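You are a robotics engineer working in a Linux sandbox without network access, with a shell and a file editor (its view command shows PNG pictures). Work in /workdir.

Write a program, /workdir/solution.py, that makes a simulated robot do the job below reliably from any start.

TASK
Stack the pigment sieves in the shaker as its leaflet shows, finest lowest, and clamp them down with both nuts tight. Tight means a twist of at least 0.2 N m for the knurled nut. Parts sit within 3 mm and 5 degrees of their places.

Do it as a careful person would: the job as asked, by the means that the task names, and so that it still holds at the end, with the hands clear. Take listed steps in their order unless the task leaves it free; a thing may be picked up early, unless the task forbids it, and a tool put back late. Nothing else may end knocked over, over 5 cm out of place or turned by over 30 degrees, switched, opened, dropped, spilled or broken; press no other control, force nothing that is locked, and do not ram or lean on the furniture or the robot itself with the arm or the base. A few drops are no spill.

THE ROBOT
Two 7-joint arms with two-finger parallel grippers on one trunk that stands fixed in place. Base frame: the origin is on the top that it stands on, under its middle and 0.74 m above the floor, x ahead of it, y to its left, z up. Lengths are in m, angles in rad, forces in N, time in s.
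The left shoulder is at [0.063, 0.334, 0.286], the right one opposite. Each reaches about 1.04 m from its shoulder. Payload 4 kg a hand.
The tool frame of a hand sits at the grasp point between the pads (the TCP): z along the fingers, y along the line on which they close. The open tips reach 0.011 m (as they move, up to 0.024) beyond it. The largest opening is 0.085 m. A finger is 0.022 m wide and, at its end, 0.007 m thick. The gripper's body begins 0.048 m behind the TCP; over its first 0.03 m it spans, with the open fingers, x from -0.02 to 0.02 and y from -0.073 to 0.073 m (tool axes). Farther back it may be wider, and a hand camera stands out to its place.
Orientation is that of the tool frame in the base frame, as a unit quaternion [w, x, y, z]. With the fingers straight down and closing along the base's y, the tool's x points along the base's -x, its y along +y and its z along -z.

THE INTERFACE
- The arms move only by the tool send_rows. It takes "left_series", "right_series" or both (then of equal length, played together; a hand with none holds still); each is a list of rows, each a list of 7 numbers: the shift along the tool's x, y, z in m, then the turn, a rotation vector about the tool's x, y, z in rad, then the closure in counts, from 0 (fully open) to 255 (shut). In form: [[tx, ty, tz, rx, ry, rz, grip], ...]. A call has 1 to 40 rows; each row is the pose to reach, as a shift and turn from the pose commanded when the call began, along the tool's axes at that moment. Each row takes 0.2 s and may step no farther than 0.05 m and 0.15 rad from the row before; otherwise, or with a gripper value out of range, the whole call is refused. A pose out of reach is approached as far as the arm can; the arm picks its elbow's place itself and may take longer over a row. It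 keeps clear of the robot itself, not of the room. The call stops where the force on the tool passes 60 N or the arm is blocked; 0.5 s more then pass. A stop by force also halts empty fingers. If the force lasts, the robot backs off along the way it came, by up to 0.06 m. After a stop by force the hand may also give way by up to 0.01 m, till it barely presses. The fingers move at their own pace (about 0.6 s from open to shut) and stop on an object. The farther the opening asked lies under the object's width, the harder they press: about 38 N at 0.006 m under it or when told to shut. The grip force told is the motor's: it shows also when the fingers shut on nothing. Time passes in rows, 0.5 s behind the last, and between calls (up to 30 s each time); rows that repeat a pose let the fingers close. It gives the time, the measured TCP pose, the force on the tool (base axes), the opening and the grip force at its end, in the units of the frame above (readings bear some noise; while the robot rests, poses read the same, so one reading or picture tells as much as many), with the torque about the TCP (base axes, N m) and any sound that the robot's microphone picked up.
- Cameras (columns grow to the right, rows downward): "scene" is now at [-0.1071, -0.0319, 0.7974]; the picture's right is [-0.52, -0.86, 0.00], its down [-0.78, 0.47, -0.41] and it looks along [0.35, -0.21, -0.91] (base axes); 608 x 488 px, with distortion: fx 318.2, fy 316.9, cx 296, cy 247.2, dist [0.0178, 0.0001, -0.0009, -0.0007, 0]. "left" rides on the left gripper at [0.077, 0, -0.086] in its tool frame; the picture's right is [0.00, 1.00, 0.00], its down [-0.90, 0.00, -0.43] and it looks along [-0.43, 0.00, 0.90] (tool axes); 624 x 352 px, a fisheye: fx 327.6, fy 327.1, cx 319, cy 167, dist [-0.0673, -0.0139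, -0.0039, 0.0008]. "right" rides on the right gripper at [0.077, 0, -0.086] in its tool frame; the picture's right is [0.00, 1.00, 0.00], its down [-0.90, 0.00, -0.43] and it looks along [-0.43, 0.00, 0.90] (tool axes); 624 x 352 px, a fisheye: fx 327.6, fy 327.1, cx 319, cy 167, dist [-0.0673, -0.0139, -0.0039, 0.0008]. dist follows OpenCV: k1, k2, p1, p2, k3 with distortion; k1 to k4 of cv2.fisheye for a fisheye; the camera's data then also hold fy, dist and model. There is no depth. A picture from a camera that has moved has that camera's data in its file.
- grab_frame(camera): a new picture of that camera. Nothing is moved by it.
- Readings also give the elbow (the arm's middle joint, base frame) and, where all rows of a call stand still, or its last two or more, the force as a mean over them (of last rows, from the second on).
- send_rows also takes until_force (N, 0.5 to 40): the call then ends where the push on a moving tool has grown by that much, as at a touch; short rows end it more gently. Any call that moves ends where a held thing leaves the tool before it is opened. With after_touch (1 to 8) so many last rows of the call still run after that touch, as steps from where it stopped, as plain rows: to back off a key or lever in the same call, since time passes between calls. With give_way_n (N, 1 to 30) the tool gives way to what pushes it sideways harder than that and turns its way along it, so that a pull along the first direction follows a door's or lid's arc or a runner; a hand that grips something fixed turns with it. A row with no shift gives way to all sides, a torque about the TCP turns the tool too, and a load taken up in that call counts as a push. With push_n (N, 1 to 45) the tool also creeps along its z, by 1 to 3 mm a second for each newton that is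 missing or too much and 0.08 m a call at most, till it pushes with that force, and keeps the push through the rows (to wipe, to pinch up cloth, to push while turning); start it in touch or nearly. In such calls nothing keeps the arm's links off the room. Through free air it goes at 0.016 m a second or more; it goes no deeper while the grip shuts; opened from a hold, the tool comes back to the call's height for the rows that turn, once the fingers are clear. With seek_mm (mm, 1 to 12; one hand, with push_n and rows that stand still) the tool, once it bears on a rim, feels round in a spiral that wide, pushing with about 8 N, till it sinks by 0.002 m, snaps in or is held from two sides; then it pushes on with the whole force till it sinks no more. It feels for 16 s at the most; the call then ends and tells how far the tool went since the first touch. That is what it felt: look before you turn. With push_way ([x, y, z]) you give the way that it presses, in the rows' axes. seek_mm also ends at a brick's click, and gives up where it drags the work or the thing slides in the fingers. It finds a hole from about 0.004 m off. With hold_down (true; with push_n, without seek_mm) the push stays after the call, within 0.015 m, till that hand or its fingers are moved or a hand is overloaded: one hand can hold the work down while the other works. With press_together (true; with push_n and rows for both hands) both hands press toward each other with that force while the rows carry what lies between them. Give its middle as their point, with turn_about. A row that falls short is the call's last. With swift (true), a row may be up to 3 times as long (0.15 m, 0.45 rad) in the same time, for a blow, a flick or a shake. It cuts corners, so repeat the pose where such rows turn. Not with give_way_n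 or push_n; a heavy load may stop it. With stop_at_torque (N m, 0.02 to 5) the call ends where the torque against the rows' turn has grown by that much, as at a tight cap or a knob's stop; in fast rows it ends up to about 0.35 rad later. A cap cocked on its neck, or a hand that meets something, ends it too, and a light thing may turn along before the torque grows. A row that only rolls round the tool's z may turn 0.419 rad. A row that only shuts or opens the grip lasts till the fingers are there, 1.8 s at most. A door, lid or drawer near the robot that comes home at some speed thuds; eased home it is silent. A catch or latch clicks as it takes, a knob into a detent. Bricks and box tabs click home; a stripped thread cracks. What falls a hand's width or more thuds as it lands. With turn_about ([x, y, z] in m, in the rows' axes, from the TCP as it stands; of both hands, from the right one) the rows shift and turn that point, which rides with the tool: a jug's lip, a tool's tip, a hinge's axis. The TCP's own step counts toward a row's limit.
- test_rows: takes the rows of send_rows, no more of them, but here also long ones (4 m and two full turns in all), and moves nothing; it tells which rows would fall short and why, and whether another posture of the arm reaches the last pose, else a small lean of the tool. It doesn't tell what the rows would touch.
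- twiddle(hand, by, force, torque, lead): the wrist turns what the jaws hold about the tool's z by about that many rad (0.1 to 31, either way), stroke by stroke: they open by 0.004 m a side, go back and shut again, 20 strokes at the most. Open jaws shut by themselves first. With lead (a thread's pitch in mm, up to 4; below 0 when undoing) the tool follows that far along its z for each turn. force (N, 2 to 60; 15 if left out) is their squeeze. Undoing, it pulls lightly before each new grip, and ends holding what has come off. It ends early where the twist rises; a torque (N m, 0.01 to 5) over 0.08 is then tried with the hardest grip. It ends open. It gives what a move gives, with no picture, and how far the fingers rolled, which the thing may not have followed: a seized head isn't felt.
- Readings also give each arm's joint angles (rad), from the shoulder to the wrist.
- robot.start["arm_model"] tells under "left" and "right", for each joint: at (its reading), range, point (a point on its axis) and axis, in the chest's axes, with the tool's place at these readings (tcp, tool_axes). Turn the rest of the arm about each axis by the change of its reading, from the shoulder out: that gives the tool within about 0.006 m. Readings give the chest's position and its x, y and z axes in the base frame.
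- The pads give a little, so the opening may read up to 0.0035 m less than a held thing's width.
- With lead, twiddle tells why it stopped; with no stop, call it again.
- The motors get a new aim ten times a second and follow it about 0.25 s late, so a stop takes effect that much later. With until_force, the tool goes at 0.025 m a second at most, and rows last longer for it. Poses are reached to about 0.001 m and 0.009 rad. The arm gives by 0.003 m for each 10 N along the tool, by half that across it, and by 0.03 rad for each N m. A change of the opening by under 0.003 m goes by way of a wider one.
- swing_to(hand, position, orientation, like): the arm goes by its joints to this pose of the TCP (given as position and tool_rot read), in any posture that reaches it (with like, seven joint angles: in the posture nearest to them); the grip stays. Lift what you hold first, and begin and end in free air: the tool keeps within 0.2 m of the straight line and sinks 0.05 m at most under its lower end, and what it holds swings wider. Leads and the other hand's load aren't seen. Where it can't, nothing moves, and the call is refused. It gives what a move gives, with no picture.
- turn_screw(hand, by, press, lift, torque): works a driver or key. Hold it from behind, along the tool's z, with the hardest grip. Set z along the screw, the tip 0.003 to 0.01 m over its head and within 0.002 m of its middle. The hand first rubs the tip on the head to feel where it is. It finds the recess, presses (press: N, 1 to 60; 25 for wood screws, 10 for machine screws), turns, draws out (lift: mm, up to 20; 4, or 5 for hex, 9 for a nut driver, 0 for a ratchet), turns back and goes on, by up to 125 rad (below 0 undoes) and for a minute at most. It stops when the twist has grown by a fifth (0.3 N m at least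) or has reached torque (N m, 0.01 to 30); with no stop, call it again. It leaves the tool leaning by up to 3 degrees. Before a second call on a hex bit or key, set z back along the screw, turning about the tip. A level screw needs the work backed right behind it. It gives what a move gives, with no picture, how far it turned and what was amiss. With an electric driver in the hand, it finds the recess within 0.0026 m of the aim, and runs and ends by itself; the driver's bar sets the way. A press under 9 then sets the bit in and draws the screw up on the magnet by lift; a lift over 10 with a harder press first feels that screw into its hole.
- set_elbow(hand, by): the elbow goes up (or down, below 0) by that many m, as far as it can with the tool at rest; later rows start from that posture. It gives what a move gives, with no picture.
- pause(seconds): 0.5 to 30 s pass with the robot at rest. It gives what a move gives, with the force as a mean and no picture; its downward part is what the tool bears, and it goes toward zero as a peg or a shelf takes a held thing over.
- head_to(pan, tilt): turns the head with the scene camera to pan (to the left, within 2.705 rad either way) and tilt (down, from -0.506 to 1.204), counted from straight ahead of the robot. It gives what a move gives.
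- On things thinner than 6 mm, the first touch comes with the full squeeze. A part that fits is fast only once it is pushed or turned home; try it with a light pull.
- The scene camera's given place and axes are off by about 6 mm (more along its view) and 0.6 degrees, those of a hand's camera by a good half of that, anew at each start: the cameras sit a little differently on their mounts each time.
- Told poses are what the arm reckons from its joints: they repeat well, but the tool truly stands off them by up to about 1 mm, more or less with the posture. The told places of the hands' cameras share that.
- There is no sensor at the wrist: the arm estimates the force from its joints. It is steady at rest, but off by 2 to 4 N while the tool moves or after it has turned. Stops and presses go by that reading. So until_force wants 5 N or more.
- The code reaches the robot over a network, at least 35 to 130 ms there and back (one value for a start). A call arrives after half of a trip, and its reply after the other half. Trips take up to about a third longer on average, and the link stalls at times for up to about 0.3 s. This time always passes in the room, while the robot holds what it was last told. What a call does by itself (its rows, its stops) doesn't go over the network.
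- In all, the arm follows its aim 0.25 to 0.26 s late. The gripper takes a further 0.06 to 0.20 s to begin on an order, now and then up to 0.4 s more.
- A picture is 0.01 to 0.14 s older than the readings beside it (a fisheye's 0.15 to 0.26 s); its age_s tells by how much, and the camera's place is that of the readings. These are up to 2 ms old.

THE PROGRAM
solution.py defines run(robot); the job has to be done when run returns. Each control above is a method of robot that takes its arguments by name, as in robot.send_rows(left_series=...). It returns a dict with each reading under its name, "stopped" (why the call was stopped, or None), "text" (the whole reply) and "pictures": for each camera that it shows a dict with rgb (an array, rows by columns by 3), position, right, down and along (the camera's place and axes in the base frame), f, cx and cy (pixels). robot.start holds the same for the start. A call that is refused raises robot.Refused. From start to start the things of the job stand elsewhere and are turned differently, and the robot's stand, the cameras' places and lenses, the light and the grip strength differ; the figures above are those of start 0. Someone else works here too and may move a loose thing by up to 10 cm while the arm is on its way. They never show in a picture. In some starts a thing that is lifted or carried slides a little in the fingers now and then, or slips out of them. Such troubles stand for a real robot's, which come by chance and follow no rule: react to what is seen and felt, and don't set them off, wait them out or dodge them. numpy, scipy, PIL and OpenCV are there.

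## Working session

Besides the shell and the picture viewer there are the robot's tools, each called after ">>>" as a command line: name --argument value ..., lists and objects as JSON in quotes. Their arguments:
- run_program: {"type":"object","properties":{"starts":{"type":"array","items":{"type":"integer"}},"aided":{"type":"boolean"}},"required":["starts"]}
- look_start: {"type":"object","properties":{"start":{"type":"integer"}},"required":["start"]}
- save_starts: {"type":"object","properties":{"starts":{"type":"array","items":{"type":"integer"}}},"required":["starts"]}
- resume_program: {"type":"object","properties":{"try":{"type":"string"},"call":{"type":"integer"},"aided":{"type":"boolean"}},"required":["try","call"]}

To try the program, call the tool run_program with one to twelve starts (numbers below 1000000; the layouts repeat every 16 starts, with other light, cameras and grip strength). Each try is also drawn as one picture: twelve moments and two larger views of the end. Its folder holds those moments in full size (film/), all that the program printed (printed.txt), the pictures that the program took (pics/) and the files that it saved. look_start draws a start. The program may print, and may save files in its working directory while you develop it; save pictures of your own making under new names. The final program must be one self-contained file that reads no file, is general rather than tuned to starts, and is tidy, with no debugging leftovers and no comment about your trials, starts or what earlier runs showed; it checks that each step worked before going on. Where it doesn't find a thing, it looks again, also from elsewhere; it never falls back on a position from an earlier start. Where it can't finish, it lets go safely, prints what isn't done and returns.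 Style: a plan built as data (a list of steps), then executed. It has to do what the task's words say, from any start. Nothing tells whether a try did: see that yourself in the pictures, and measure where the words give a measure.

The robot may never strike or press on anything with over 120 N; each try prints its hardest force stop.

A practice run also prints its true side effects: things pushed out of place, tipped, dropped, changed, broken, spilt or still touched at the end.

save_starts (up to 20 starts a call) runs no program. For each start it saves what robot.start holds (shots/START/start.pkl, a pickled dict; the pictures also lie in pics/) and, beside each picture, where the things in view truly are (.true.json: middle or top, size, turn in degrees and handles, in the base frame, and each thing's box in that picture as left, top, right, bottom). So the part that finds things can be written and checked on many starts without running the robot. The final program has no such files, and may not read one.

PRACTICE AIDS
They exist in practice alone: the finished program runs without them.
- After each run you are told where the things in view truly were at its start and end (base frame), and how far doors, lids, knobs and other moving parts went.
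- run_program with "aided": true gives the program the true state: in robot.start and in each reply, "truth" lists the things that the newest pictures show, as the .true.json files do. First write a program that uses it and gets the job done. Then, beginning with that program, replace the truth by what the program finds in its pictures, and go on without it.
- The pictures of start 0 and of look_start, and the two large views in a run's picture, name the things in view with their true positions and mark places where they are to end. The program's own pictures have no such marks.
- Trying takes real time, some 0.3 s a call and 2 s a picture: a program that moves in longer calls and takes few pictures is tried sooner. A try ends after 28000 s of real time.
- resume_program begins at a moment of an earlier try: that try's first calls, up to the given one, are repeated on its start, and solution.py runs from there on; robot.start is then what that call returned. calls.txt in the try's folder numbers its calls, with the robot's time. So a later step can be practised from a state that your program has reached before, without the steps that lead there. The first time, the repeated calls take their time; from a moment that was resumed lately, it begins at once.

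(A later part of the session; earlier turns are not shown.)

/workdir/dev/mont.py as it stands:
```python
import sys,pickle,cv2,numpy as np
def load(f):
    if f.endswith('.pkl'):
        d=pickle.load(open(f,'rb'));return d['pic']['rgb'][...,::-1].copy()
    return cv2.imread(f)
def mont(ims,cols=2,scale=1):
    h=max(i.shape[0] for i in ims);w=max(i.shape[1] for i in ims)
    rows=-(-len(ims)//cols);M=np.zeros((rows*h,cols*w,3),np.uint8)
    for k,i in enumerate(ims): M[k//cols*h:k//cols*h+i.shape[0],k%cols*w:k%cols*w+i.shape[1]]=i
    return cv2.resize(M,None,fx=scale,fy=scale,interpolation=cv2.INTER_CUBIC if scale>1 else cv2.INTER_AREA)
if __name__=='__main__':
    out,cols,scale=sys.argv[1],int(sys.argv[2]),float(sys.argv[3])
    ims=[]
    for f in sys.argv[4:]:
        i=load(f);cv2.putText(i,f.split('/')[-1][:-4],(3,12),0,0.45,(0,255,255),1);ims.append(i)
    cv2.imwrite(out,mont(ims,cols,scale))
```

>>> run_program --starts '[19,39,27,25,58,42,49,43]' --aided true

```text
start 19: the program ran to its end; ended at 382 s after 322 calls; force stops 1, the hardest at 73 N; side effects: none; picture: runs/011_start19/film.png
truly, at the start (base frame, m): catch pan middle [0.206, -0.085, 0.026], turned 90.0 degrees; test sieve middle [0.321, -0.575, 0.026], turned 112.0 degrees; test sieve middle [0.261, -0.19, 0.026], turned 77.0 degrees; test sieve middle [0.241, -0.475, 0.026], turned 103.0 degrees; test sieve middle [0.336, -0.09, 0.026], turned 68.0 degrees; sieve cover middle [0.201, -0.575, 0.026], turned 90.0 degrees; clamp bar middle [0.416, -0.33, 0.023], turned 90.0 degrees; knurled nut middle [0.391, -0.474, 0.017], turned -90.0 degrees; knurled nut middle [0.391, -0.186, 0.017], turned -90.0 degrees; painting t-shirt middle [0.312, -0.774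, 0.038], its own corners (two of the hem, then the upper outer ends) [[0.32, -0.854, 0.006], [0.308, -0.782, 0.005], [0.41, -0.725, 0.005], [0.236, -0.829, 0.005]], the middle of its top edge [0.336, -0.687, 0.012], 20% lying open; basket middle [0.321, -0.778, 0.035], turned 0.0 degrees; sieve board middle [0.301, -0.33, 0.01], turned 90.0 degrees; sieve shaker base middle [0.271, -0.33, 0.094], turned 90.0 degrees; empty paint tube middle [0.211, 0.098, 0.045], turned 90.0 degrees; brass nozzle middle [0.211, 0.158, 0.029], turned 90.0 degrees
truly, at the end (base frame, m): catch pan middle [0.268, -0.322, 0.038], turned 92.0 degrees; test sieve middle [0.318, -0.568, 0.026], turned 112.0 degrees; test sieve middle [0.267, -0.321, 0.064], turned 72.0 degrees; test sieve middle [0.238, -0.468, 0.026], turned 103.0 degrees; test sieve middle [0.333, -0.083, 0.026], turned 68.0 degrees; sieve cover middle [0.198, -0.568, 0.026], turned 90.0 degrees; clamp bar middle [0.413, -0.323, 0.023], turned 90.0 degrees; knurled nut middle [0.388, -0.467, 0.017], turned -90.0 degrees; knurled nut middle [0.388, -0.179, 0.017], turned -90.0 degrees; sieve shaker base middle [0.268, -0.321, 0.094], turned 91.0 degrees; sieve board middle [0.298, -0.322, 0.01], turned 90.0 degrees; brass nozzle middle [0.211, 0.158, 0.029], turned 90.0 degrees; empty paint tube middle [0.211, 0.098, 0.045], turned 90.0 degrees; leaflet middle [-0.14, -0.298, 0.133], turned 89.0 degrees
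blue MISSED
blue MISSED
blue MISSED
blue seek [ 41.2 -63.4  72.6]
[102.5] blue_after: MOVED pan [ 0.271 -0.33   0.038] [0.269, -0.322, 0.038] 93.0 0
[102.5] blue_after: MOVED blue [ 0.271 -0.33   0.038] [0.318, -0.569, 0.026] 112.0 0
[102.5] blue_after: MOVED green [ 0.261 -0.19   0.026] [0.258, -0.183, 0.026] 77.0 0
[102.5] blue_after: MOVED yellow [ 0.241 -0.475  0.026] [0.238, -0.468, 0.026] 103.0 0
[102.5] blue_after: MOVED red [ 0.336 -0.09   0.026] [0.333, -0.083, 0.026] 68.0 0
[102.5] blue_after: MOVED cover [ 0.201 -0.575  0.026] [0.198, -0.568, 0.026] 90.0 0
[102.5] blue_after: MOVED bar [ 0.416 -0.33   0.023] [0.413, -0.323, 0.023] 90.0 0
[102.5] blue_after: MOVED nutL [ 0.391 -0.186  0.017] [0.388, -0.179, 0.017] -90.0 0
[102.5] blue_after: MOVED nutR [ 0.391 -0.474  0.017] [0.388, -0.467, 0.017] -90.0 0
[102.5] blue_after: MOVED base [ 0.271 -0.33   0.094] [0.269, -0.321, 0.094] 91.0 0
[129.8] green_after: MOVED green [ 0.269 -0.321  0.09 ] [0.269, -0.321, 0.064] 73.0 0
yellow MISSED
yellow MISSED
yellow MISSED
yellow seek [  7.3 -13.7  18.1]
[179.8] yellow_after: MOVED yellow [ 0.269 -0.321  0.09 ] [0.238, -0.468, 0.026] 103.0 0
red MISSED
red MISSED
red MISSED
red seek [-52.2  43.9 110.3]
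[225.2] red_after: MOVED red [ 0.269 -0.321  0.09 ] [0.333, -0.083, 0.026] 68.0 0
cover MISSED
cover MISSED
cover MISSED
cover seek [-16.9  79.4 102.9]
[269.8] cover_after: MOVED cover [ 0.269 -0.321  0.09 ] [0.198, -0.568, 0.026] 90.0 0
bar MISSED
bar MISSED
bar MISSED
bar seek [ 1.7 -0.2 25.7]
[317.4] bar_after: MOVED bar [ 0.269 -0.321  0.09 ] [0.413, -0.323, 0.023] 90.0 0
nutL MISSED
nutL MISSED
nutL MISSED
[349.9] nutL_after: MOVED nutL [ 0.269 -0.321  0.09 ] [0.388, -0.179, 0.017] -90.0 0
nutR MISSED
nutR MISSED
nutR MISSED
[381.3] nutR_after: MOVED nutR [ 0.269 -0.321  0.09 ] [0.388, -0.467, 0.017] -90.0 0

start 39: the program ran to its end; ended at 359 s after 321 calls; force stops 1, the hardest at 60 N; side effects: none; picture: runs/011_start39/film.png
truly, at the start (base frame, m): catch pan middle [0.206, -0.085, 0.026], turned 90.0 degrees; test sieve middle [0.321, -0.575, 0.026], turned 112.0 degrees; test sieve middle [0.261, -0.19, 0.026], turned 77.0 degrees; test sieve middle [0.241, -0.475, 0.026], turned 103.0 degrees; test sieve middle [0.336, -0.09, 0.026], turned 68.0 degrees; sieve cover middle [0.201, -0.575, 0.026], turned 90.0 degrees; clamp bar middle [0.416, -0.33, 0.023], turned 90.0 degrees; knurled nut middle [0.391, -0.474, 0.017], turned -90.0 degrees; knurled nut middle [0.391, -0.186, 0.017], turned -90.0 degrees; painting t-shirt middle [0.312, -0.774, 0.038], its own corners (two of the hem, then the upper outer ends) [[0.32, -0.854, 0.006], [0.309, -0.782, 0.005], [0.41, -0.725, 0.005], [0.236, -0.829, 0.005]], the middle of its top edge [0.336, -0.686, 0.012], 20% lying open; basket middle [0.321, -0.778, 0.035], turned 0.0 degrees; sieve board middle [0.301, -0.33, 0.01], turned 90.0 degrees; sieve shaker base middle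 [0.271, -0.33, 0.094], turned 90.0 degrees; empty paint tube middle [0.211, 0.098, 0.045], turned 90.0 degrees
truly, at the end (base frame, m): catch pan middle [0.268, -0.317, 0.038], turned 87.0 degrees; test sieve middle [0.321, -0.572, 0.026], turned 112.0 degrees; test sieve middle [0.267, -0.317, 0.064], turned 76.0 degrees; test sieve middle [0.241, -0.472, 0.026], turned 103.0 degrees; test sieve middle [0.336, -0.087, 0.026], turned 68.0 degrees; sieve cover middle [0.201, -0.571, 0.026], turned 90.0 degrees; clamp bar middle [0.416, -0.327, 0.023], turned 90.0 degrees; knurled nut middle [0.391, -0.471, 0.017], turned -90.0 degrees; knurled nut middle [0.391, -0.183, 0.017], turned -90.0 degrees; sieve shaker base middle [0.268, -0.317, 0.094], turned 88.0 degrees; sieve board middle [0.301, -0.326, 0.01], turned 90.0 degrees; brass nozzle middle [0.211, 0.158, 0.029], turned 90.0 degrees; empty paint tube middle [0.211, 0.098, 0.045], turned 90.0 degrees; leaflet middle [-0.139, -0.352, 0.133], turned 93.0 degrees
blue MISSED
blue MISSED
blue MISSED
blue seek [ 37.2 -65.6  67.9]
[95.1] blue_after: MOVED pan [ 0.27  -0.33   0.038] [0.269, -0.318, 0.038] 88.0 0
[95.1] blue_after: MOVED blue [ 0.271 -0.33   0.038] [0.321, -0.572, 0.026] 112.0 0
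[95.1] blue_after: MOVED cover [ 0.201 -0.575  0.026] [0.201, -0.571, 0.026] 90.0 0
[95.1] blue_after: MOVED base [ 0.271 -0.33   0.094] [0.269, -0.318, 0.094] 89.0 0
[122.1] green_after: MOVED green [ 0.269 -0.318  0.09 ] [0.269, -0.318, 0.064] 77.0 0
yellow MISSED
yellow MISSED
yellow MISSED
yellow seek [  8.  -17.7  18.5]
[172.8] yellow_after: MOVED yellow [ 0.269 -0.318  0.09 ] [0.241, -0.472, 0.026] 103.0 0
red MISSED
red MISSED
red MISSED
red seek [-51.7  39.2 110.7]
[209.9] red_after: MOVED red [ 0.269 -0.318  0.09 ] [0.336, -0.087, 0.026] 68.0 0
cover MISSED
cover MISSED
cover MISSED
cover seek [-15.7  75.3  91.2]
[243.3] cover_after: MOVED cover [ 0.269 -0.318  0.09 ] [0.201, -0.571, 0.026] 90.0 0
bar MISSED
bar MISSED
bar MISSED
bar seek [ 1.7  0.5 22.1]
[291.2] bar_after: MOVED bar [ 0.269 -0.318  0.09 ] [0.416, -0.327, 0.023] 90.0 0
nutL MISSED
nutL MISSED
nutL MISSED
[325.6] nutL_after: MOVED nutL [ 0.269 -0.318  0.09 ] [0.391, -0.183, 0.017] -90.0 0
nutR MISSED
nutR MISSED
nutR MISSED
[358.7] nutR_after: MOVED nutR [ 0.269 -0.318  0.09 ] [0.391, -0.471, 0.017] -90.0 0

start 27: the program ran to its end; ended at 302 s after 248 calls; force stops 1, the hardest at 60 N; side effects: none; picture: runs/011_start27/film.png
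truly, at the start (base frame, m): catch pan middle [0.206, -0.085, 0.026], turned 90.0 degrees; test sieve middle [0.321, -0.575, 0.026], turned 112.0 degrees; test sieve middle [0.261, -0.19, 0.026], turned 77.0 degrees; test sieve middle [0.241, -0.475, 0.026], turned 103.0 degrees; test sieve middle [0.336, -0.09, 0.026], turned 68.0 degrees; sieve cover middle [0.201, -0.575, 0.026], turned 90.0 degrees; clamp bar middle [0.416, -0.33, 0.023], turned 90.0 degrees; knurled nut middle [0.391, -0.474, 0.017], turned -90.0 degrees; knurled nut middle [0.391, -0.186, 0.017], turned -90.0 degrees; sieve shaker base middle [0.271, -0.33, 0.094], turned 90.0 degrees; sieve board middle [0.301, -0.33, 0.01], turned 90.0 degrees; painting t-shirt middle [0.312, -0.774, 0.038], its own corners (two of the hem, then the upper outer ends) [[0.32, -0.854, 0.006], [0.309, -0.782, 0.005], [0.41, -0.725, 0.005], [0.236, -0.829, 0.005]], the middle of its top edge [0.336, -0.686, 0.012], 20% lying open; basket middle [0.321, -0.778, 0.035], turned 0.0 degrees; empty paint tube middle [0.211, 0.098, 0.045], turned 90.0 degrees
truly, at the end (base frame, m): catch pan middle [0.27, -0.328, 0.038], turned 90.0 degrees; test sieve middle [0.321, -0.574, 0.026], turned 112.0 degrees; test sieve middle [0.27, -0.328, 0.064], turned 77.0 degrees; test sieve middle [0.241, -0.474, 0.026], turned 103.0 degrees; test sieve middle [0.27, -0.328, 0.09], turned 68.0 degrees; sieve cover middle [0.271, -0.328, 0.117], turned 88.0 degrees; clamp bar middle [0.271, -0.329, 0.114], turned 90.0 degrees; knurled nut middle [0.271, -0.389, 0.184], turned -90.0 degrees; knurled nut middle [0.271, -0.269, 0.184], turned -90.0 degrees; sieve shaker base middle [0.271, -0.329, 0.094], turned 90.0 degrees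; sieve board middle [0.301, -0.329, 0.01], turned 90.0 degrees; brass nozzle middle [0.211, 0.158, 0.029], turned 90.0 degrees; empty paint tube middle [0.211, 0.098, 0.045], turned 90.0 degrees; leaflet middle [-0.119, -0.286, 0.133], turned 93.0 degrees; painting t-shirt middle [0.312, -0.774, 0.038], its own corners (two of the hem, then the upper outer ends) [[0.32, -0.854, 0.006], [0.309, -0.782, 0.005], [0.41, -0.725, 0.005], [0.236, -0.829, 0.005]], the middle of its top edge [0.336, -0.686, 0.012], 20% lying open
blue MISSED
blue MISSED
blue MISSED
blue seek [ 40.5 -68.5  72.8]
[91.7] blue_after: MOVED blue [ 0.271 -0.33   0.038] [0.321, -0.574, 0.026] 112.0 0
[118.0] green_after: MOVED green [ 0.271 -0.329  0.09 ] [0.271, -0.328, 0.064] 77.0 0
yellow MISSED
yellow MISSED
yellow MISSED
yellow seek [ 7.4 -9.4 15.9]
[166.1] yellow_after: MOVED yellow [ 0.271 -0.329  0.09 ] [0.241, -0.474, 0.026] 103.0 0
[193.7] red_after: MOVED red [ 0.271 -0.329  0.142] [0.27, -0.327, 0.09] 68.0 0
[221.3] cover_after: MOVED cover [ 0.271 -0.329  0.169] [0.269, -0.327, 0.117] 88.0 0
bar seek [ 0.3 -0.4 16.5]
[256.4] bar_after: MOVED bar [ 0.271 -0.329  0.166] [0.272, -0.329, 0.114] 90.0 0

start 25: the program ran to its end; ended at 286 s after 234 calls; force stops 1, the hardest at 60 N; side effects: none; picture: runs/011_start25/film.png
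truly, at the start (base frame, m): catch pan middle [0.206, -0.085, 0.026], turned 90.0 degrees; test sieve middle [0.321, -0.575, 0.026], turned 112.0 degrees; test sieve middle [0.261, -0.19, 0.026], turned 77.0 degrees; test sieve middle [0.241, -0.475, 0.026], turned 103.0 degrees; test sieve middle [0.336, -0.09, 0.026], turned 68.0 degrees; sieve cover middle [0.201, -0.575, 0.026], turned 90.0 degrees; clamp bar middle [0.416, -0.33, 0.023], turned 90.0 degrees; knurled nut middle [0.391, -0.474, 0.017], turned -90.0 degrees; knurled nut middle [0.391, -0.186, 0.017], turned -90.0 degrees; sieve shaker base middle [0.271, -0.33, 0.094], turned 90.0 degrees; sieve board middle [0.301, -0.33, 0.01], turned 90.0 degrees; empty paint tube middle [0.211, 0.098, 0.045], turned 90.0 degrees; brass nozzle middle [0.211, 0.158, 0.029], turned 90.0 degrees
truly, at the end (base frame, m): catch pan middle [0.263, -0.324, 0.038], turned 84.0 degrees; test sieve middle [0.321, -0.575, 0.026], turned 112.0 degrees; test sieve middle [0.263, -0.324, 0.064], turned 79.0 degrees; test sieve middle [0.263, -0.324, 0.09], turned 94.0 degrees; test sieve middle [0.264, -0.325, 0.121], turned 68.0 degrees; sieve cover middle [0.26, -0.324, 0.152], turned 89.0 degrees; clamp bar middle [0.181, -0.27, 0.019], turned 40.0 degrees; knurled nut middle [0.343, -0.395, 0.017], turned -166.0 degrees; knurled nut middle [0.068, -0.251, 0.008], turned -49.0 degrees; sieve shaker base middle [0.263, -0.325, 0.094], turned 84.0 degrees; sieve board middle [0.301, -0.33, 0.01], turned 90.0 degrees; brass nozzle middle [0.211, 0.158, 0.029], turned 90.0 degrees; leaflet middle [-0.112, -0.326, 0.133], turned 93.0 degrees; empty paint tube middle [0.211, 0.098, 0.045], turned 90.0 degrees; painting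 t-shirt middle [0.312, -0.774, 0.038], its own corners (two of the hem, then the upper outer ends) [[0.32, -0.854, 0.006], [0.308, -0.782, 0.005], [0.41, -0.725, 0.005], [0.236, -0.829, 0.005]], the middle of its top edge [0.336, -0.687, 0.012], 20% lying open
[37.2] pan SLID leg 4 [-0.2 -0.5 10.9] tilt 0
blue MISSED
blue MISSED
blue MISSED
blue seek [ 38.3 -63.9  61.6]
[91.5] blue_after: MOVED blue [ 0.271 -0.33   0.038] [0.321, -0.575, 0.026] 112.0 0
[99.7] green_above: MOVED pan [ 0.271 -0.329  0.038] [0.263, -0.324, 0.038] 84.0 0
[99.7] green_above: MOVED base [ 0.271 -0.33   0.094] [0.263, -0.325, 0.094] 84.0 0
[117.0] green_after: MOVED green [ 0.263 -0.325  0.09 ] [0.263, -0.324, 0.064] 78.0 0
[138.7] yellow SLID leg 4 [0.3 0.2 7.5] tilt 0
[145.7] yellow_after: MOVED yellow [ 0.263 -0.325  0.116] [0.263, -0.325, 0.095] 97.0 9
[158.7] red SLID leg 0 [-1.1 -0.  10.3] tilt 1
[171.4] red_after: MOVED yellow [ 0.263 -0.325  0.095] [0.263, -0.324, 0.09] 94.0 0
[171.4] red_after: MOVED red [ 0.263 -0.325  0.142] [0.264, -0.326, 0.121] 66.0 14
[199.0] cover_after: MOVED cover [ 0.263 -0.325  0.169] [0.26, -0.324, 0.152] 89.0 20
bar seek [ 0.7 -0.3 16.5]
[240.2] bar_after: MOVED bar [ 0.263 -0.325  0.166] [0.263, -0.327, 0.183] 89.0 0
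[262.6] nutL_after: MOVED bar [ 0.263 -0.327  0.183] [0.181, -0.27, 0.019] 40.0 9
[262.6] nutL_after: MOVED nutL [ 0.263  -0.265   0.1845] [0.068, -0.251, 0.008] -49.0 0
[286.4] nutR_after: MOVED nutR [ 0.263  -0.385   0.1845] [0.343, -0.395, 0.017] -166.0 180

start 58: the program ran to its end; ended at 261 s after 220 calls; force stops 0; side effects: none; picture: runs/011_start58/film.png
truly, at the start (base frame, m): catch pan middle [0.206, -0.085, 0.026], turned 90.0 degrees; test sieve middle [0.321, -0.575, 0.026], turned 112.0 degrees; test sieve middle [0.261, -0.19, 0.026], turned 77.0 degrees; test sieve middle [0.241, -0.475, 0.026], turned 103.0 degrees; test sieve middle [0.336, -0.09, 0.026], turned 68.0 degrees; sieve cover middle [0.201, -0.575, 0.026], turned 90.0 degrees; clamp bar middle [0.416, -0.33, 0.023], turned 90.0 degrees; knurled nut middle [0.391, -0.474, 0.017], turned -90.0 degrees; knurled nut middle [0.391, -0.186, 0.017], turned -90.0 degrees; sieve shaker base middle [0.271, -0.33, 0.094], turned 90.0 degrees; sieve board middle [0.301, -0.33, 0.01], turned 90.0 degrees; painting t-shirt middle [0.312, -0.774, 0.038], its own corners (two of the hem, then the upper outer ends) [[0.32, -0.854, 0.006], [0.308, -0.782, 0.005], [0.41, -0.725, 0.005], [0.236, -0.829, 0.005]], the middle of its top edge [0.336, -0.687, 0.012], 20% lying open; basket middle [0.321, -0.778, 0.035], turned 0.0 degrees; empty paint tube middle [0.211, 0.098, 0.045], turned 90.0 degrees; brass nozzle middle [0.211, 0.158, 0.029], turned 90.0 degrees
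truly, at the end (base frame, m): catch pan middle [0.27, -0.33, 0.038], turned 90.0 degrees; test sieve middle [0.271, -0.33, 0.064], turned 112.0 degrees; test sieve middle [0.271, -0.33, 0.09], turned 78.0 degrees; test sieve middle [0.271, -0.33, 0.116], turned 103.0 degrees; test sieve middle [0.271, -0.33, 0.142], turned 70.0 degrees; sieve cover middle [0.271, -0.33, 0.169], turned 90.0 degrees; clamp bar middle [0.271, -0.331, 0.166], turned 90.0 degrees; knurled nut middle [0.271, -0.39, 0.184], turned -90.0 degrees; knurled nut middle [0.271, -0.27, 0.184], turned -90.0 degrees; sieve shaker base middle [0.271, -0.33, 0.094], turned 90.0 degrees; sieve board middle [0.301, -0.33, 0.01], turned 90.0 degrees; brass nozzle middle [0.211, 0.158, 0.029], turned 90.0 degrees; empty paint tube middle [0.211, 0.098, 0.045], turned 90.0 degrees; leaflet middle [-0.128, -0.338, 0.133], turned 94.0 degrees; painting t-shirt middle [0.312, -0.774, 0.038], its own corners (two of the hem, then the upper outer ends) [[0.32, -0.854, 0.006], [0.308, -0.782, 0.005], [0.41, -0.725, 0.005], [0.236, -0.829, 0.005]], the middle of its top edge [0.336, -0.687, 0.012], 20% lying open
bar seek [ 1.5  0.4 23.6]

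start 42: the program ran to its end; ended at 390 s after 338 calls; force stops 0; side effects: none; picture: runs/011_start42/film.png
truly, at the start (base frame, m): catch pan middle [0.206, -0.085, 0.026], turned 90.0 degrees; test sieve middle [0.321, -0.575, 0.026], turned 112.0 degrees; test sieve middle [0.261, -0.19, 0.026], turned 77.0 degrees; test sieve middle [0.241, -0.475, 0.026], turned 103.0 degrees; test sieve middle [0.336, -0.09, 0.026], turned 68.0 degrees; sieve cover middle [0.201, -0.575, 0.026], turned 90.0 degrees; clamp bar middle [0.416, -0.33, 0.023], turned 90.0 degrees; knurled nut middle [0.391, -0.474, 0.017], turned -90.0 degrees; knurled nut middle [0.391, -0.186, 0.017], turned -90.0 degrees; painting t-shirt middle [0.312, -0.774, 0.038], its own corners (two of the hem, then the upper outer ends) [[0.32, -0.854, 0.006], [0.309, -0.782, 0.005], [0.41, -0.725, 0.005], [0.236, -0.829, 0.005]], the middle of its top edge [0.336, -0.686, 0.012], 20% lying open; basket middle [0.321, -0.778, 0.035], turned 0.0 degrees; sieve shaker base middle [0.271, -0.33, 0.094], turned 90.0 degrees; sieve board middle [0.301, -0.33, 0.01], turned 90.0 degrees; empty paint tube middle [0.211, 0.098, 0.045], turned 90.0 degrees
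truly, at the end (base frame, m): catch pan middle [0.262, -0.292, 0.038], turned 51.0 degrees; test sieve middle [0.318, -0.564, 0.026], turned 112.0 degrees; test sieve middle [0.259, -0.174, 0.026], turned 78.0 degrees; test sieve middle [0.238, -0.464, 0.026], turned 103.0 degrees; test sieve middle [0.334, -0.079, 0.026], turned 68.0 degrees; sieve cover middle [0.198, -0.564, 0.026], turned 90.0 degrees; clamp bar middle [0.414, -0.319, 0.023], turned 90.0 degrees; knurled nut middle [0.388, -0.463, 0.017], turned -90.0 degrees; knurled nut middle [0.389, -0.175, 0.017], turned -90.0 degrees; sieve shaker base middle [0.262, -0.293, 0.094], turned 85.0 degrees; sieve board middle [0.298, -0.318, 0.01], turned 90.0 degrees; brass nozzle middle [0.211, 0.158, 0.029], turned 90.0 degrees; leaflet middle [-0.128, -0.338, 0.133], turned 94.0 degrees; empty paint tube middle [0.211, 0.098, 0.045], turned 90.0 degrees
blue MISSED
blue MISSED
blue MISSED
blue seek [ 23.  -38.9  47.6]
[93.6] blue_after: MOVED pan [ 0.27  -0.331  0.038] [0.268, -0.295, 0.038] 54.0 0
[93.6] blue_after: MOVED blue [ 0.271 -0.33   0.038] [0.32, -0.567, 0.026] 112.0 0
[93.6] blue_after: MOVED green [ 0.261 -0.19   0.026] [0.261, -0.177, 0.026] 78.0 0
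[93.6] blue_after: MOVED yellow [ 0.241 -0.475  0.026] [0.24, -0.467, 0.026] 103.0 0
[93.6] blue_after: MOVED red [ 0.336 -0.09   0.026] [0.336, -0.082, 0.026] 68.0 0
[93.6] blue_after: MOVED cover [ 0.201 -0.575  0.026] [0.2, -0.567, 0.026] 90.0 0
[93.6] blue_after: MOVED bar [ 0.416 -0.33   0.023] [0.416, -0.322, 0.023] 90.0 0
[93.6] blue_after: MOVED nutL [ 0.391 -0.186  0.017] [0.391, -0.178, 0.017] -90.0 0
[93.6] blue_after: MOVED nutR [ 0.391 -0.474  0.017] [0.39, -0.466, 0.017] -90.0 0
[93.6] blue_after: MOVED base [ 0.271 -0.33   0.094] [0.268, -0.295, 0.094] 88.0 0
green MISSED
green MISSED
green MISSED
green seek [-49.2 -11.9 164.9]
[129.6] green_after: MOVED green [ 0.271 -0.33   0.038] [0.261, -0.177, 0.026] 78.0 0
yellow MISSED
yellow MISSED
yellow MISSED
yellow seek [ 15.8 -31.   71.9]
[185.5] yellow_after: MOVED pan [ 0.268 -0.296  0.038] [0.262, -0.293, 0.04] 51.0 1
[185.5] yellow_after: MOVED yellow [ 0.271 -0.33   0.038] [0.238, -0.464, 0.026] 103.0 0
[185.5] yellow_after: MOVED base [ 0.268 -0.295  0.094] [0.262, -0.291, 0.095] 85.0 1
red MISSED
red MISSED
red MISSED
red seek [-47.9  21.5 161.8]
[232.0] red_after: MOVED red [ 0.271 -0.33   0.038] [0.334, -0.079, 0.026] 68.0 0
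cover MISSED
cover MISSED
cover MISSED
cover seek [-12.1  55.7 155.8]
[276.6] cover_after: MOVED cover [ 0.271 -0.33   0.038] [0.198, -0.564, 0.026] 90.0 0
bar MISSED
bar MISSED
bar MISSED
bar seek [24.8  3.  39.7]
[324.7] bar_after: MOVED bar [ 0.271 -0.33   0.038] [0.414, -0.319, 0.023] 90.0 0
nutL MISSED
nutL MISSED
nutL MISSED
[357.8] nutL_after: MOVED nutL [ 0.271 -0.33   0.038] [0.389, -0.175, 0.017] -90.0 0
nutR MISSED
nutR MISSED
nutR MISSED
[389.4] nutR_after: MOVED nutR [ 0.271 -0.33   0.038] [0.388, -0.463, 0.017] -90.0 0

start 49: the program ran to its end; ended at 357 s after 337 calls; force stops 1, the hardest at 60 N; side effects: none; picture: runs/011_start49/film.png
truly, at the start (base frame, m): catch pan middle [0.206, -0.085, 0.026], turned 90.0 degrees; test sieve middle [0.321, -0.575, 0.026], turned 112.0 degrees; test sieve middle [0.261, -0.19, 0.026], turned 77.0 degrees; test sieve middle [0.241, -0.475, 0.026], turned 103.0 degrees; test sieve middle [0.336, -0.09, 0.026], turned 68.0 degrees; sieve cover middle [0.201, -0.575, 0.026], turned 90.0 degrees; clamp bar middle [0.416, -0.33, 0.023], turned 90.0 degrees; knurled nut middle [0.391, -0.474, 0.017], turned -90.0 degrees; knurled nut middle [0.391, -0.186, 0.017], turned -90.0 degrees; sieve board middle [0.301, -0.33, 0.01], turned 90.0 degrees; sieve shaker base middle [0.271, -0.33, 0.094], turned 90.0 degrees; painting t-shirt middle [0.312, -0.774, 0.038], its own corners (two of the hem, then the upper outer ends) [[0.32, -0.854, 0.006], [0.308, -0.782, 0.005], [0.41, -0.725, 0.005], [0.236, -0.829, 0.005]], the middle of its top edge [0.336, -0.687, 0.012], 20% lying open; basket middle [0.321, -0.778, 0.035], turned 0.0 degrees; empty paint tube middle [0.211, 0.098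, 0.045], turned 90.0 degrees
truly, at the end (base frame, m): catch pan middle [0.263, -0.302, 0.038], turned 87.0 degrees; test sieve middle [0.321, -0.573, 0.026], turned 112.0 degrees; test sieve middle [0.261, -0.183, 0.026], turned 78.0 degrees; test sieve middle [0.241, -0.473, 0.026], turned 103.0 degrees; test sieve middle [0.336, -0.088, 0.026], turned 68.0 degrees; sieve cover middle [0.201, -0.573, 0.026], turned 90.0 degrees; clamp bar middle [0.416, -0.328, 0.023], turned 90.0 degrees; knurled nut middle [0.391, -0.472, 0.017], turned -90.0 degrees; knurled nut middle [0.391, -0.184, 0.017], turned -90.0 degrees; sieve shaker base middle [0.263, -0.303, 0.094], turned 87.0 degrees; sieve board middle [0.301, -0.328, 0.01], turned 90.0 degrees; brass nozzle middle [0.211, 0.158, 0.029], turned 90.0 degrees; empty paint tube middle [0.211, 0.098, 0.045], turned 90.0 degrees; leaflet middle [-0.127, -0.37, 0.133], turned 82.0 degrees
blue MISSED
blue MISSED
blue MISSED
blue seek [ 26.1 -46.6  50.3]
[95.3] blue_after: MOVED pan [ 0.27  -0.331  0.038] [0.266, -0.301, 0.038] 87.0 0
[95.3] blue_after: MOVED blue [ 0.271 -0.33   0.038] [0.321, -0.573, 0.026] 112.0 0
[95.3] blue_after: MOVED green [ 0.261 -0.19   0.026] [0.261, -0.183, 0.026] 78.0 0
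[95.3] blue_after: MOVED base [ 0.271 -0.33   0.094] [0.265, -0.302, 0.094] 87.0 0
green MISSED
green MISSED
green MISSED
green seek [-48.8 -16.  161.9]
[130.4] green_after: MOVED green [ 0.271 -0.33   0.038] [0.261, -0.183, 0.026] 78.0 0
yellow MISSED
yellow MISSED
yellow MISSED
yellow seek [ 15.5 -30.3  71.7]
[181.2] yellow_after: MOVED yellow [ 0.271 -0.33   0.038] [0.241, -0.473, 0.026] 103.0 0
red MISSED
red MISSED
red MISSED
red seek [-48.9  23.4 161.1]
[217.1] red_after: MOVED red [ 0.271 -0.33   0.038] [0.336, -0.088, 0.026] 68.0 0
cover MISSED
cover MISSED
cover MISSED
cover seek [-13.3  59.3 143.2]
[249.0] cover_after: MOVED cover [ 0.271 -0.33   0.038] [0.201, -0.573, 0.026] 90.0 0
bar MISSED
bar MISSED
bar MISSED
bar seek [24.3  2.8 42.2]
[294.6] bar_after: MOVED bar [ 0.271 -0.33   0.038] [0.416, -0.328, 0.023] 90.0 0
nutL MISSED
nutL MISSED
nutL MISSED
[325.8] nutL_after: MOVED nutL [ 0.271 -0.33   0.038] [0.391, -0.184, 0.017] -90.0 0
nutR MISSED
nutR MISSED
nutR MISSED
[357.1] nutR_after: MOVED nutR [ 0.271 -0.33   0.038] [0.391, -0.472, 0.017] -90.0 0

start 43: the program ran to its end; ended at 254 s after 204 calls; force stops 0; side effects: none; picture: runs/011_start43/film.png
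truly, at the start (base frame, m): catch pan middle [0.206, -0.085, 0.026], turned 90.0 degrees; test sieve middle [0.321, -0.575, 0.026], turned 112.0 degrees; test sieve middle [0.261, -0.19, 0.026], turned 77.0 degrees; test sieve middle [0.241, -0.475, 0.026], turned 103.0 degrees; test sieve middle [0.336, -0.09, 0.026], turned 68.0 degrees; sieve cover middle [0.201, -0.575, 0.026], turned 90.0 degrees; clamp bar middle [0.416, -0.33, 0.023], turned 90.0 degrees; knurled nut middle [0.391, -0.474, 0.017], turned -90.0 degrees; knurled nut middle [0.391, -0.186, 0.017], turned -90.0 degrees; painting t-shirt middle [0.312, -0.774, 0.038], its own corners (two of the hem, then the upper outer ends) [[0.32, -0.854, 0.006], [0.309, -0.782, 0.005], [0.41, -0.725, 0.005], [0.236, -0.829, 0.005]], the middle of its top edge [0.336, -0.686, 0.012], 20% lying open; basket middle [0.321, -0.778, 0.035], turned 0.0 degrees; sieve board middle [0.301, -0.33, 0.01], turned 90.0 degrees; sieve shaker base middle [0.271, -0.33, 0.094], turned 90.0 degrees; empty paint tube middle [0.211, 0.098, 0.045], turned 90.0 degrees
truly, at the end (base frame, m): catch pan middle [0.271, -0.33, 0.038], turned 90.0 degrees; test sieve middle [0.272, -0.33, 0.064], turned 111.0 degrees; test sieve middle [0.261, -0.19, 0.026], turned 77.0 degrees; test sieve middle [0.272, -0.33, 0.09], turned 103.0 degrees; test sieve middle [0.273, -0.33, 0.121], turned 66.0 degrees; sieve cover middle [0.268, -0.328, 0.152], turned 89.0 degrees; clamp bar middle [0.271, -0.329, 0.171], turned 90.0 degrees; knurled nut middle [0.391, -0.474, 0.017], turned -90.0 degrees; knurled nut middle [0.394, -0.136, 0.017], turned 79.0 degrees; sieve shaker base middle [0.271, -0.33, 0.094], turned 90.0 degrees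; sieve board middle [0.301, -0.33, 0.01], turned 90.0 degrees; empty paint tube middle [0.211, 0.098, 0.045], turned 90.0 degrees; brass nozzle middle [0.211, 0.158, 0.029], turned 90.0 degrees
[37.4] pan SLID leg 4 [-0.7 -0.4  3.8] tilt 0
green MISSED
green MISSED
green MISSED
green seek [14.7 25.  30.2]
[123.2] green_after: MOVED green [ 0.271 -0.33   0.064] [0.261, -0.19, 0.026] 77.0 0
[150.2] yellow_after: MOVED yellow [ 0.271 -0.33   0.116] [0.27, -0.33, 0.095] 103.0 8
[176.8] red_after: MOVED yellow [ 0.27  -0.33   0.095] [0.271, -0.33, 0.09] 103.0 0
[176.8] red_after: MOVED red [ 0.271 -0.33   0.142] [0.272, -0.33, 0.121] 66.0 13
[204.0] cover_after: MOVED cover [ 0.271 -0.33   0.169] [0.267, -0.328, 0.152] 89.0 25
bar seek [-0.1  0.3  6.5]
[239.1] bar_after: MOVED bar [ 0.271 -0.33   0.166] [0.271, -0.329, 0.171] 90.0 12
[250.6] nutL SLID leg 0 [  2.9 -49.7  65. ] tilt 180
[251.4] nutL DROPPED leg 1 after 3.0s at [ 0.3909 -0.1857  0.1006] from [ 0.3908 -0.1861  0.0356] stopped in row 1 (
[253.8] nutL_lost: MOVED nutL [ 0.3909 -0.1857  0.    ] [0.394, -0.136, 0.017] 79.0 180
GIVE UP
```

```bash
cd /workdir; for s in 19 39 27 25 58 42 49 43; do echo -n "$s $(ls -tr --full-time runs/011_start$s/*.pkl | sed -n '1p;$p' | awk '{print substr($7,1,5)}'|xargs): "; awk '/^==/{n=$2;f=1} f&&/gf=[1-9][0-9]/{match($0,/ op=[0-9.]* gf=[0-9.]*/);printf "%s%s;",substr(n,1,2),substr($0,RSTART,RLENGTH);f=0}' runs/011_start$s/log.txt | sed 's/op=//g;s/gf=//g' | cut -c1-170; echo; done; sed -n '/== blue/,$p' runs/011_start27/log.txt | head -7 | cut -c1-250; cd runs; python3 ../dev/mont.py ../v/a.png 3 .7 011_start19/02_survey90.pkl 011_start19/05_pan_above.pkl 011_start19/06_pan_lift.pkl 011_start27/09*.pkl 011_start27/10*.pkl 011_start43/*nutL_lift.pkl
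```

```text
19 23:34 23:43: pa 0.0039 33.9;bl 0.0 28.6;bl 0.0 29.7;bl 0.0 29.1;gr 0.0043 34.1;ye 0.0 26.4;ye 0.0 29.1;ye 0.0 29.2;re 0.0 27.4;re 0.0 29.4;re 0.0 30.0;co 0.0 29.6;co 0.0 24.9;co 0.0 2

39 23:35 23:42: pa 0.004 34.7;bl 0.0 30.4;bl 0.0 30.5;bl 0.0 28.9;gr 0.0044 34.4;ye 0.0 30.6;ye 0.0 28.9;ye 0.0 30.2;re 0.0 30.5;re 0.0 28.8;re 0.0 29.3;co 0.0 30.6;co 0.0 27.6;co 0.0 28

27 23:34 23:42: pa 0.0038 29.0;bl 0.0 23.7;bl 0.0 23.8;bl 0.0 26.5;gr 0.0046 29.8;ye 0.0 24.6;ye 0.0 18.3;ye 0.0 26.9;re 0.0046 29.9;co 0.014 32.2;ba 0.028 32.8;nu 0.0255 32.8;nu 0.0255 

25 23:35 23:42: pa 0.004 33.4;bl 0.0 29.9;bl 0.0 26.7;bl 0.0 29.1;gr 0.0043 33.6;ye 0.0043 33.8;re 0.0043 33.4;co 0.0139 37.0;ba 0.0279 36.9;nu 0.0257 36.9;nu 0.0257 36.9;

58 23:35 23:41: pa 0.0042 35.2;bl 0.0046 34.4;gr 0.0046 34.2;ye 0.0046 34.5;re 0.0046 34.6;co 0.0141 37.7;ba 0.0281 38.0;nu 0.0255 37.5;nu 0.0255 37.6;

42 23:34 23:43: pa 0.0039 36.1;bl 0.0 32.3;bl 0.0 32.3;bl 0.0 31.6;gr 0.0 31.3;gr 0.0 32.2;gr 0.0 32.0;ye 0.0 32.3;ye 0.0 32.2;ye 0.0 31.0;re 0.0 32.2;re 0.0 30.0;re 0.0 29.8;co 0.0 31.9

49 23:34 23:42: pa 0.004 22.3;bl 0.0 19.6;bl 0.0 20.5;bl 0.0 19.4;gr 0.0 19.8;gr 0.0 20.2;gr 0.0 20.1;ye 0.0 20.1;ye 0.0 20.0;ye 0.0 18.9;re 0.0 19.9;re 0.0 17.7;re 0.0 18.7;co 0.0 20.1;

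43 23:35 23:41: pa 0.0039 22.4;bl 0.0045 21.2;gr 0.0 18.1;gr 0.0 19.0;gr 0.0 20.4;ye 0.0045 22.1;re 0.0045 22.1;co 0.014 24.8;ba 0.028 24.5;nu 0.0255 25.6;

== blue
t=46.1 right p=[ 0.307  -0.3305  0.23  ] err=[-0.6 -1.5  0. ] rerr=[-0.   -0.32  0.32] F=[-2.0, 0.3, 0.3] T=[-0.08, -0.24, -0.06] op=0.028 gf=0.2 q=[-0.756, -0.044, -0.707, 2.161, -0.033, 1.009, 1.642] stop=None
t=50.9 right p=[ 0.3439 -0.5135  0.2307] err=[-13.1  61.5   0.7] rerr=[  0.25  -0.08 -45.84] F=[0.4, 0.3, -5.9] T=[-0.38, -0.2, -0.21] op=0.0448 gf=0.0 q=[-1.272, 1.335, -2.213, 1.925, 1.075, 2.053, 3.056] stop=None
SHORT None 
t=51.7 right p=[ 0.3437 -0.5128  0.2287] err=[-13.3  62.2  98.7] rerr=[  0.    -0.   -45.69] F=[-1.0, -0.8, -2.7] T=[-0.21, -0.47, -0.34] op=0.0448 gf=0.1 q=[-1.271, 1.337, -2.208, 1.929, 1.077, 2.051, 3.056] stop=None
SHORT None 
t=53.7 right p=[ 0.3439 -0.5128  0.2277] err=[-13.1  62.2 181.7] rerr=[  0.     0.   -45.23] F=[-0.2, -0.2, -3.0] T=[-0.29, -0.32, -0.38] op=0.0448 gf=0.0 q=[-1.269, 1.34, -2.208, 1.932, 1.079, 2.051, 3.063] stop=None
```

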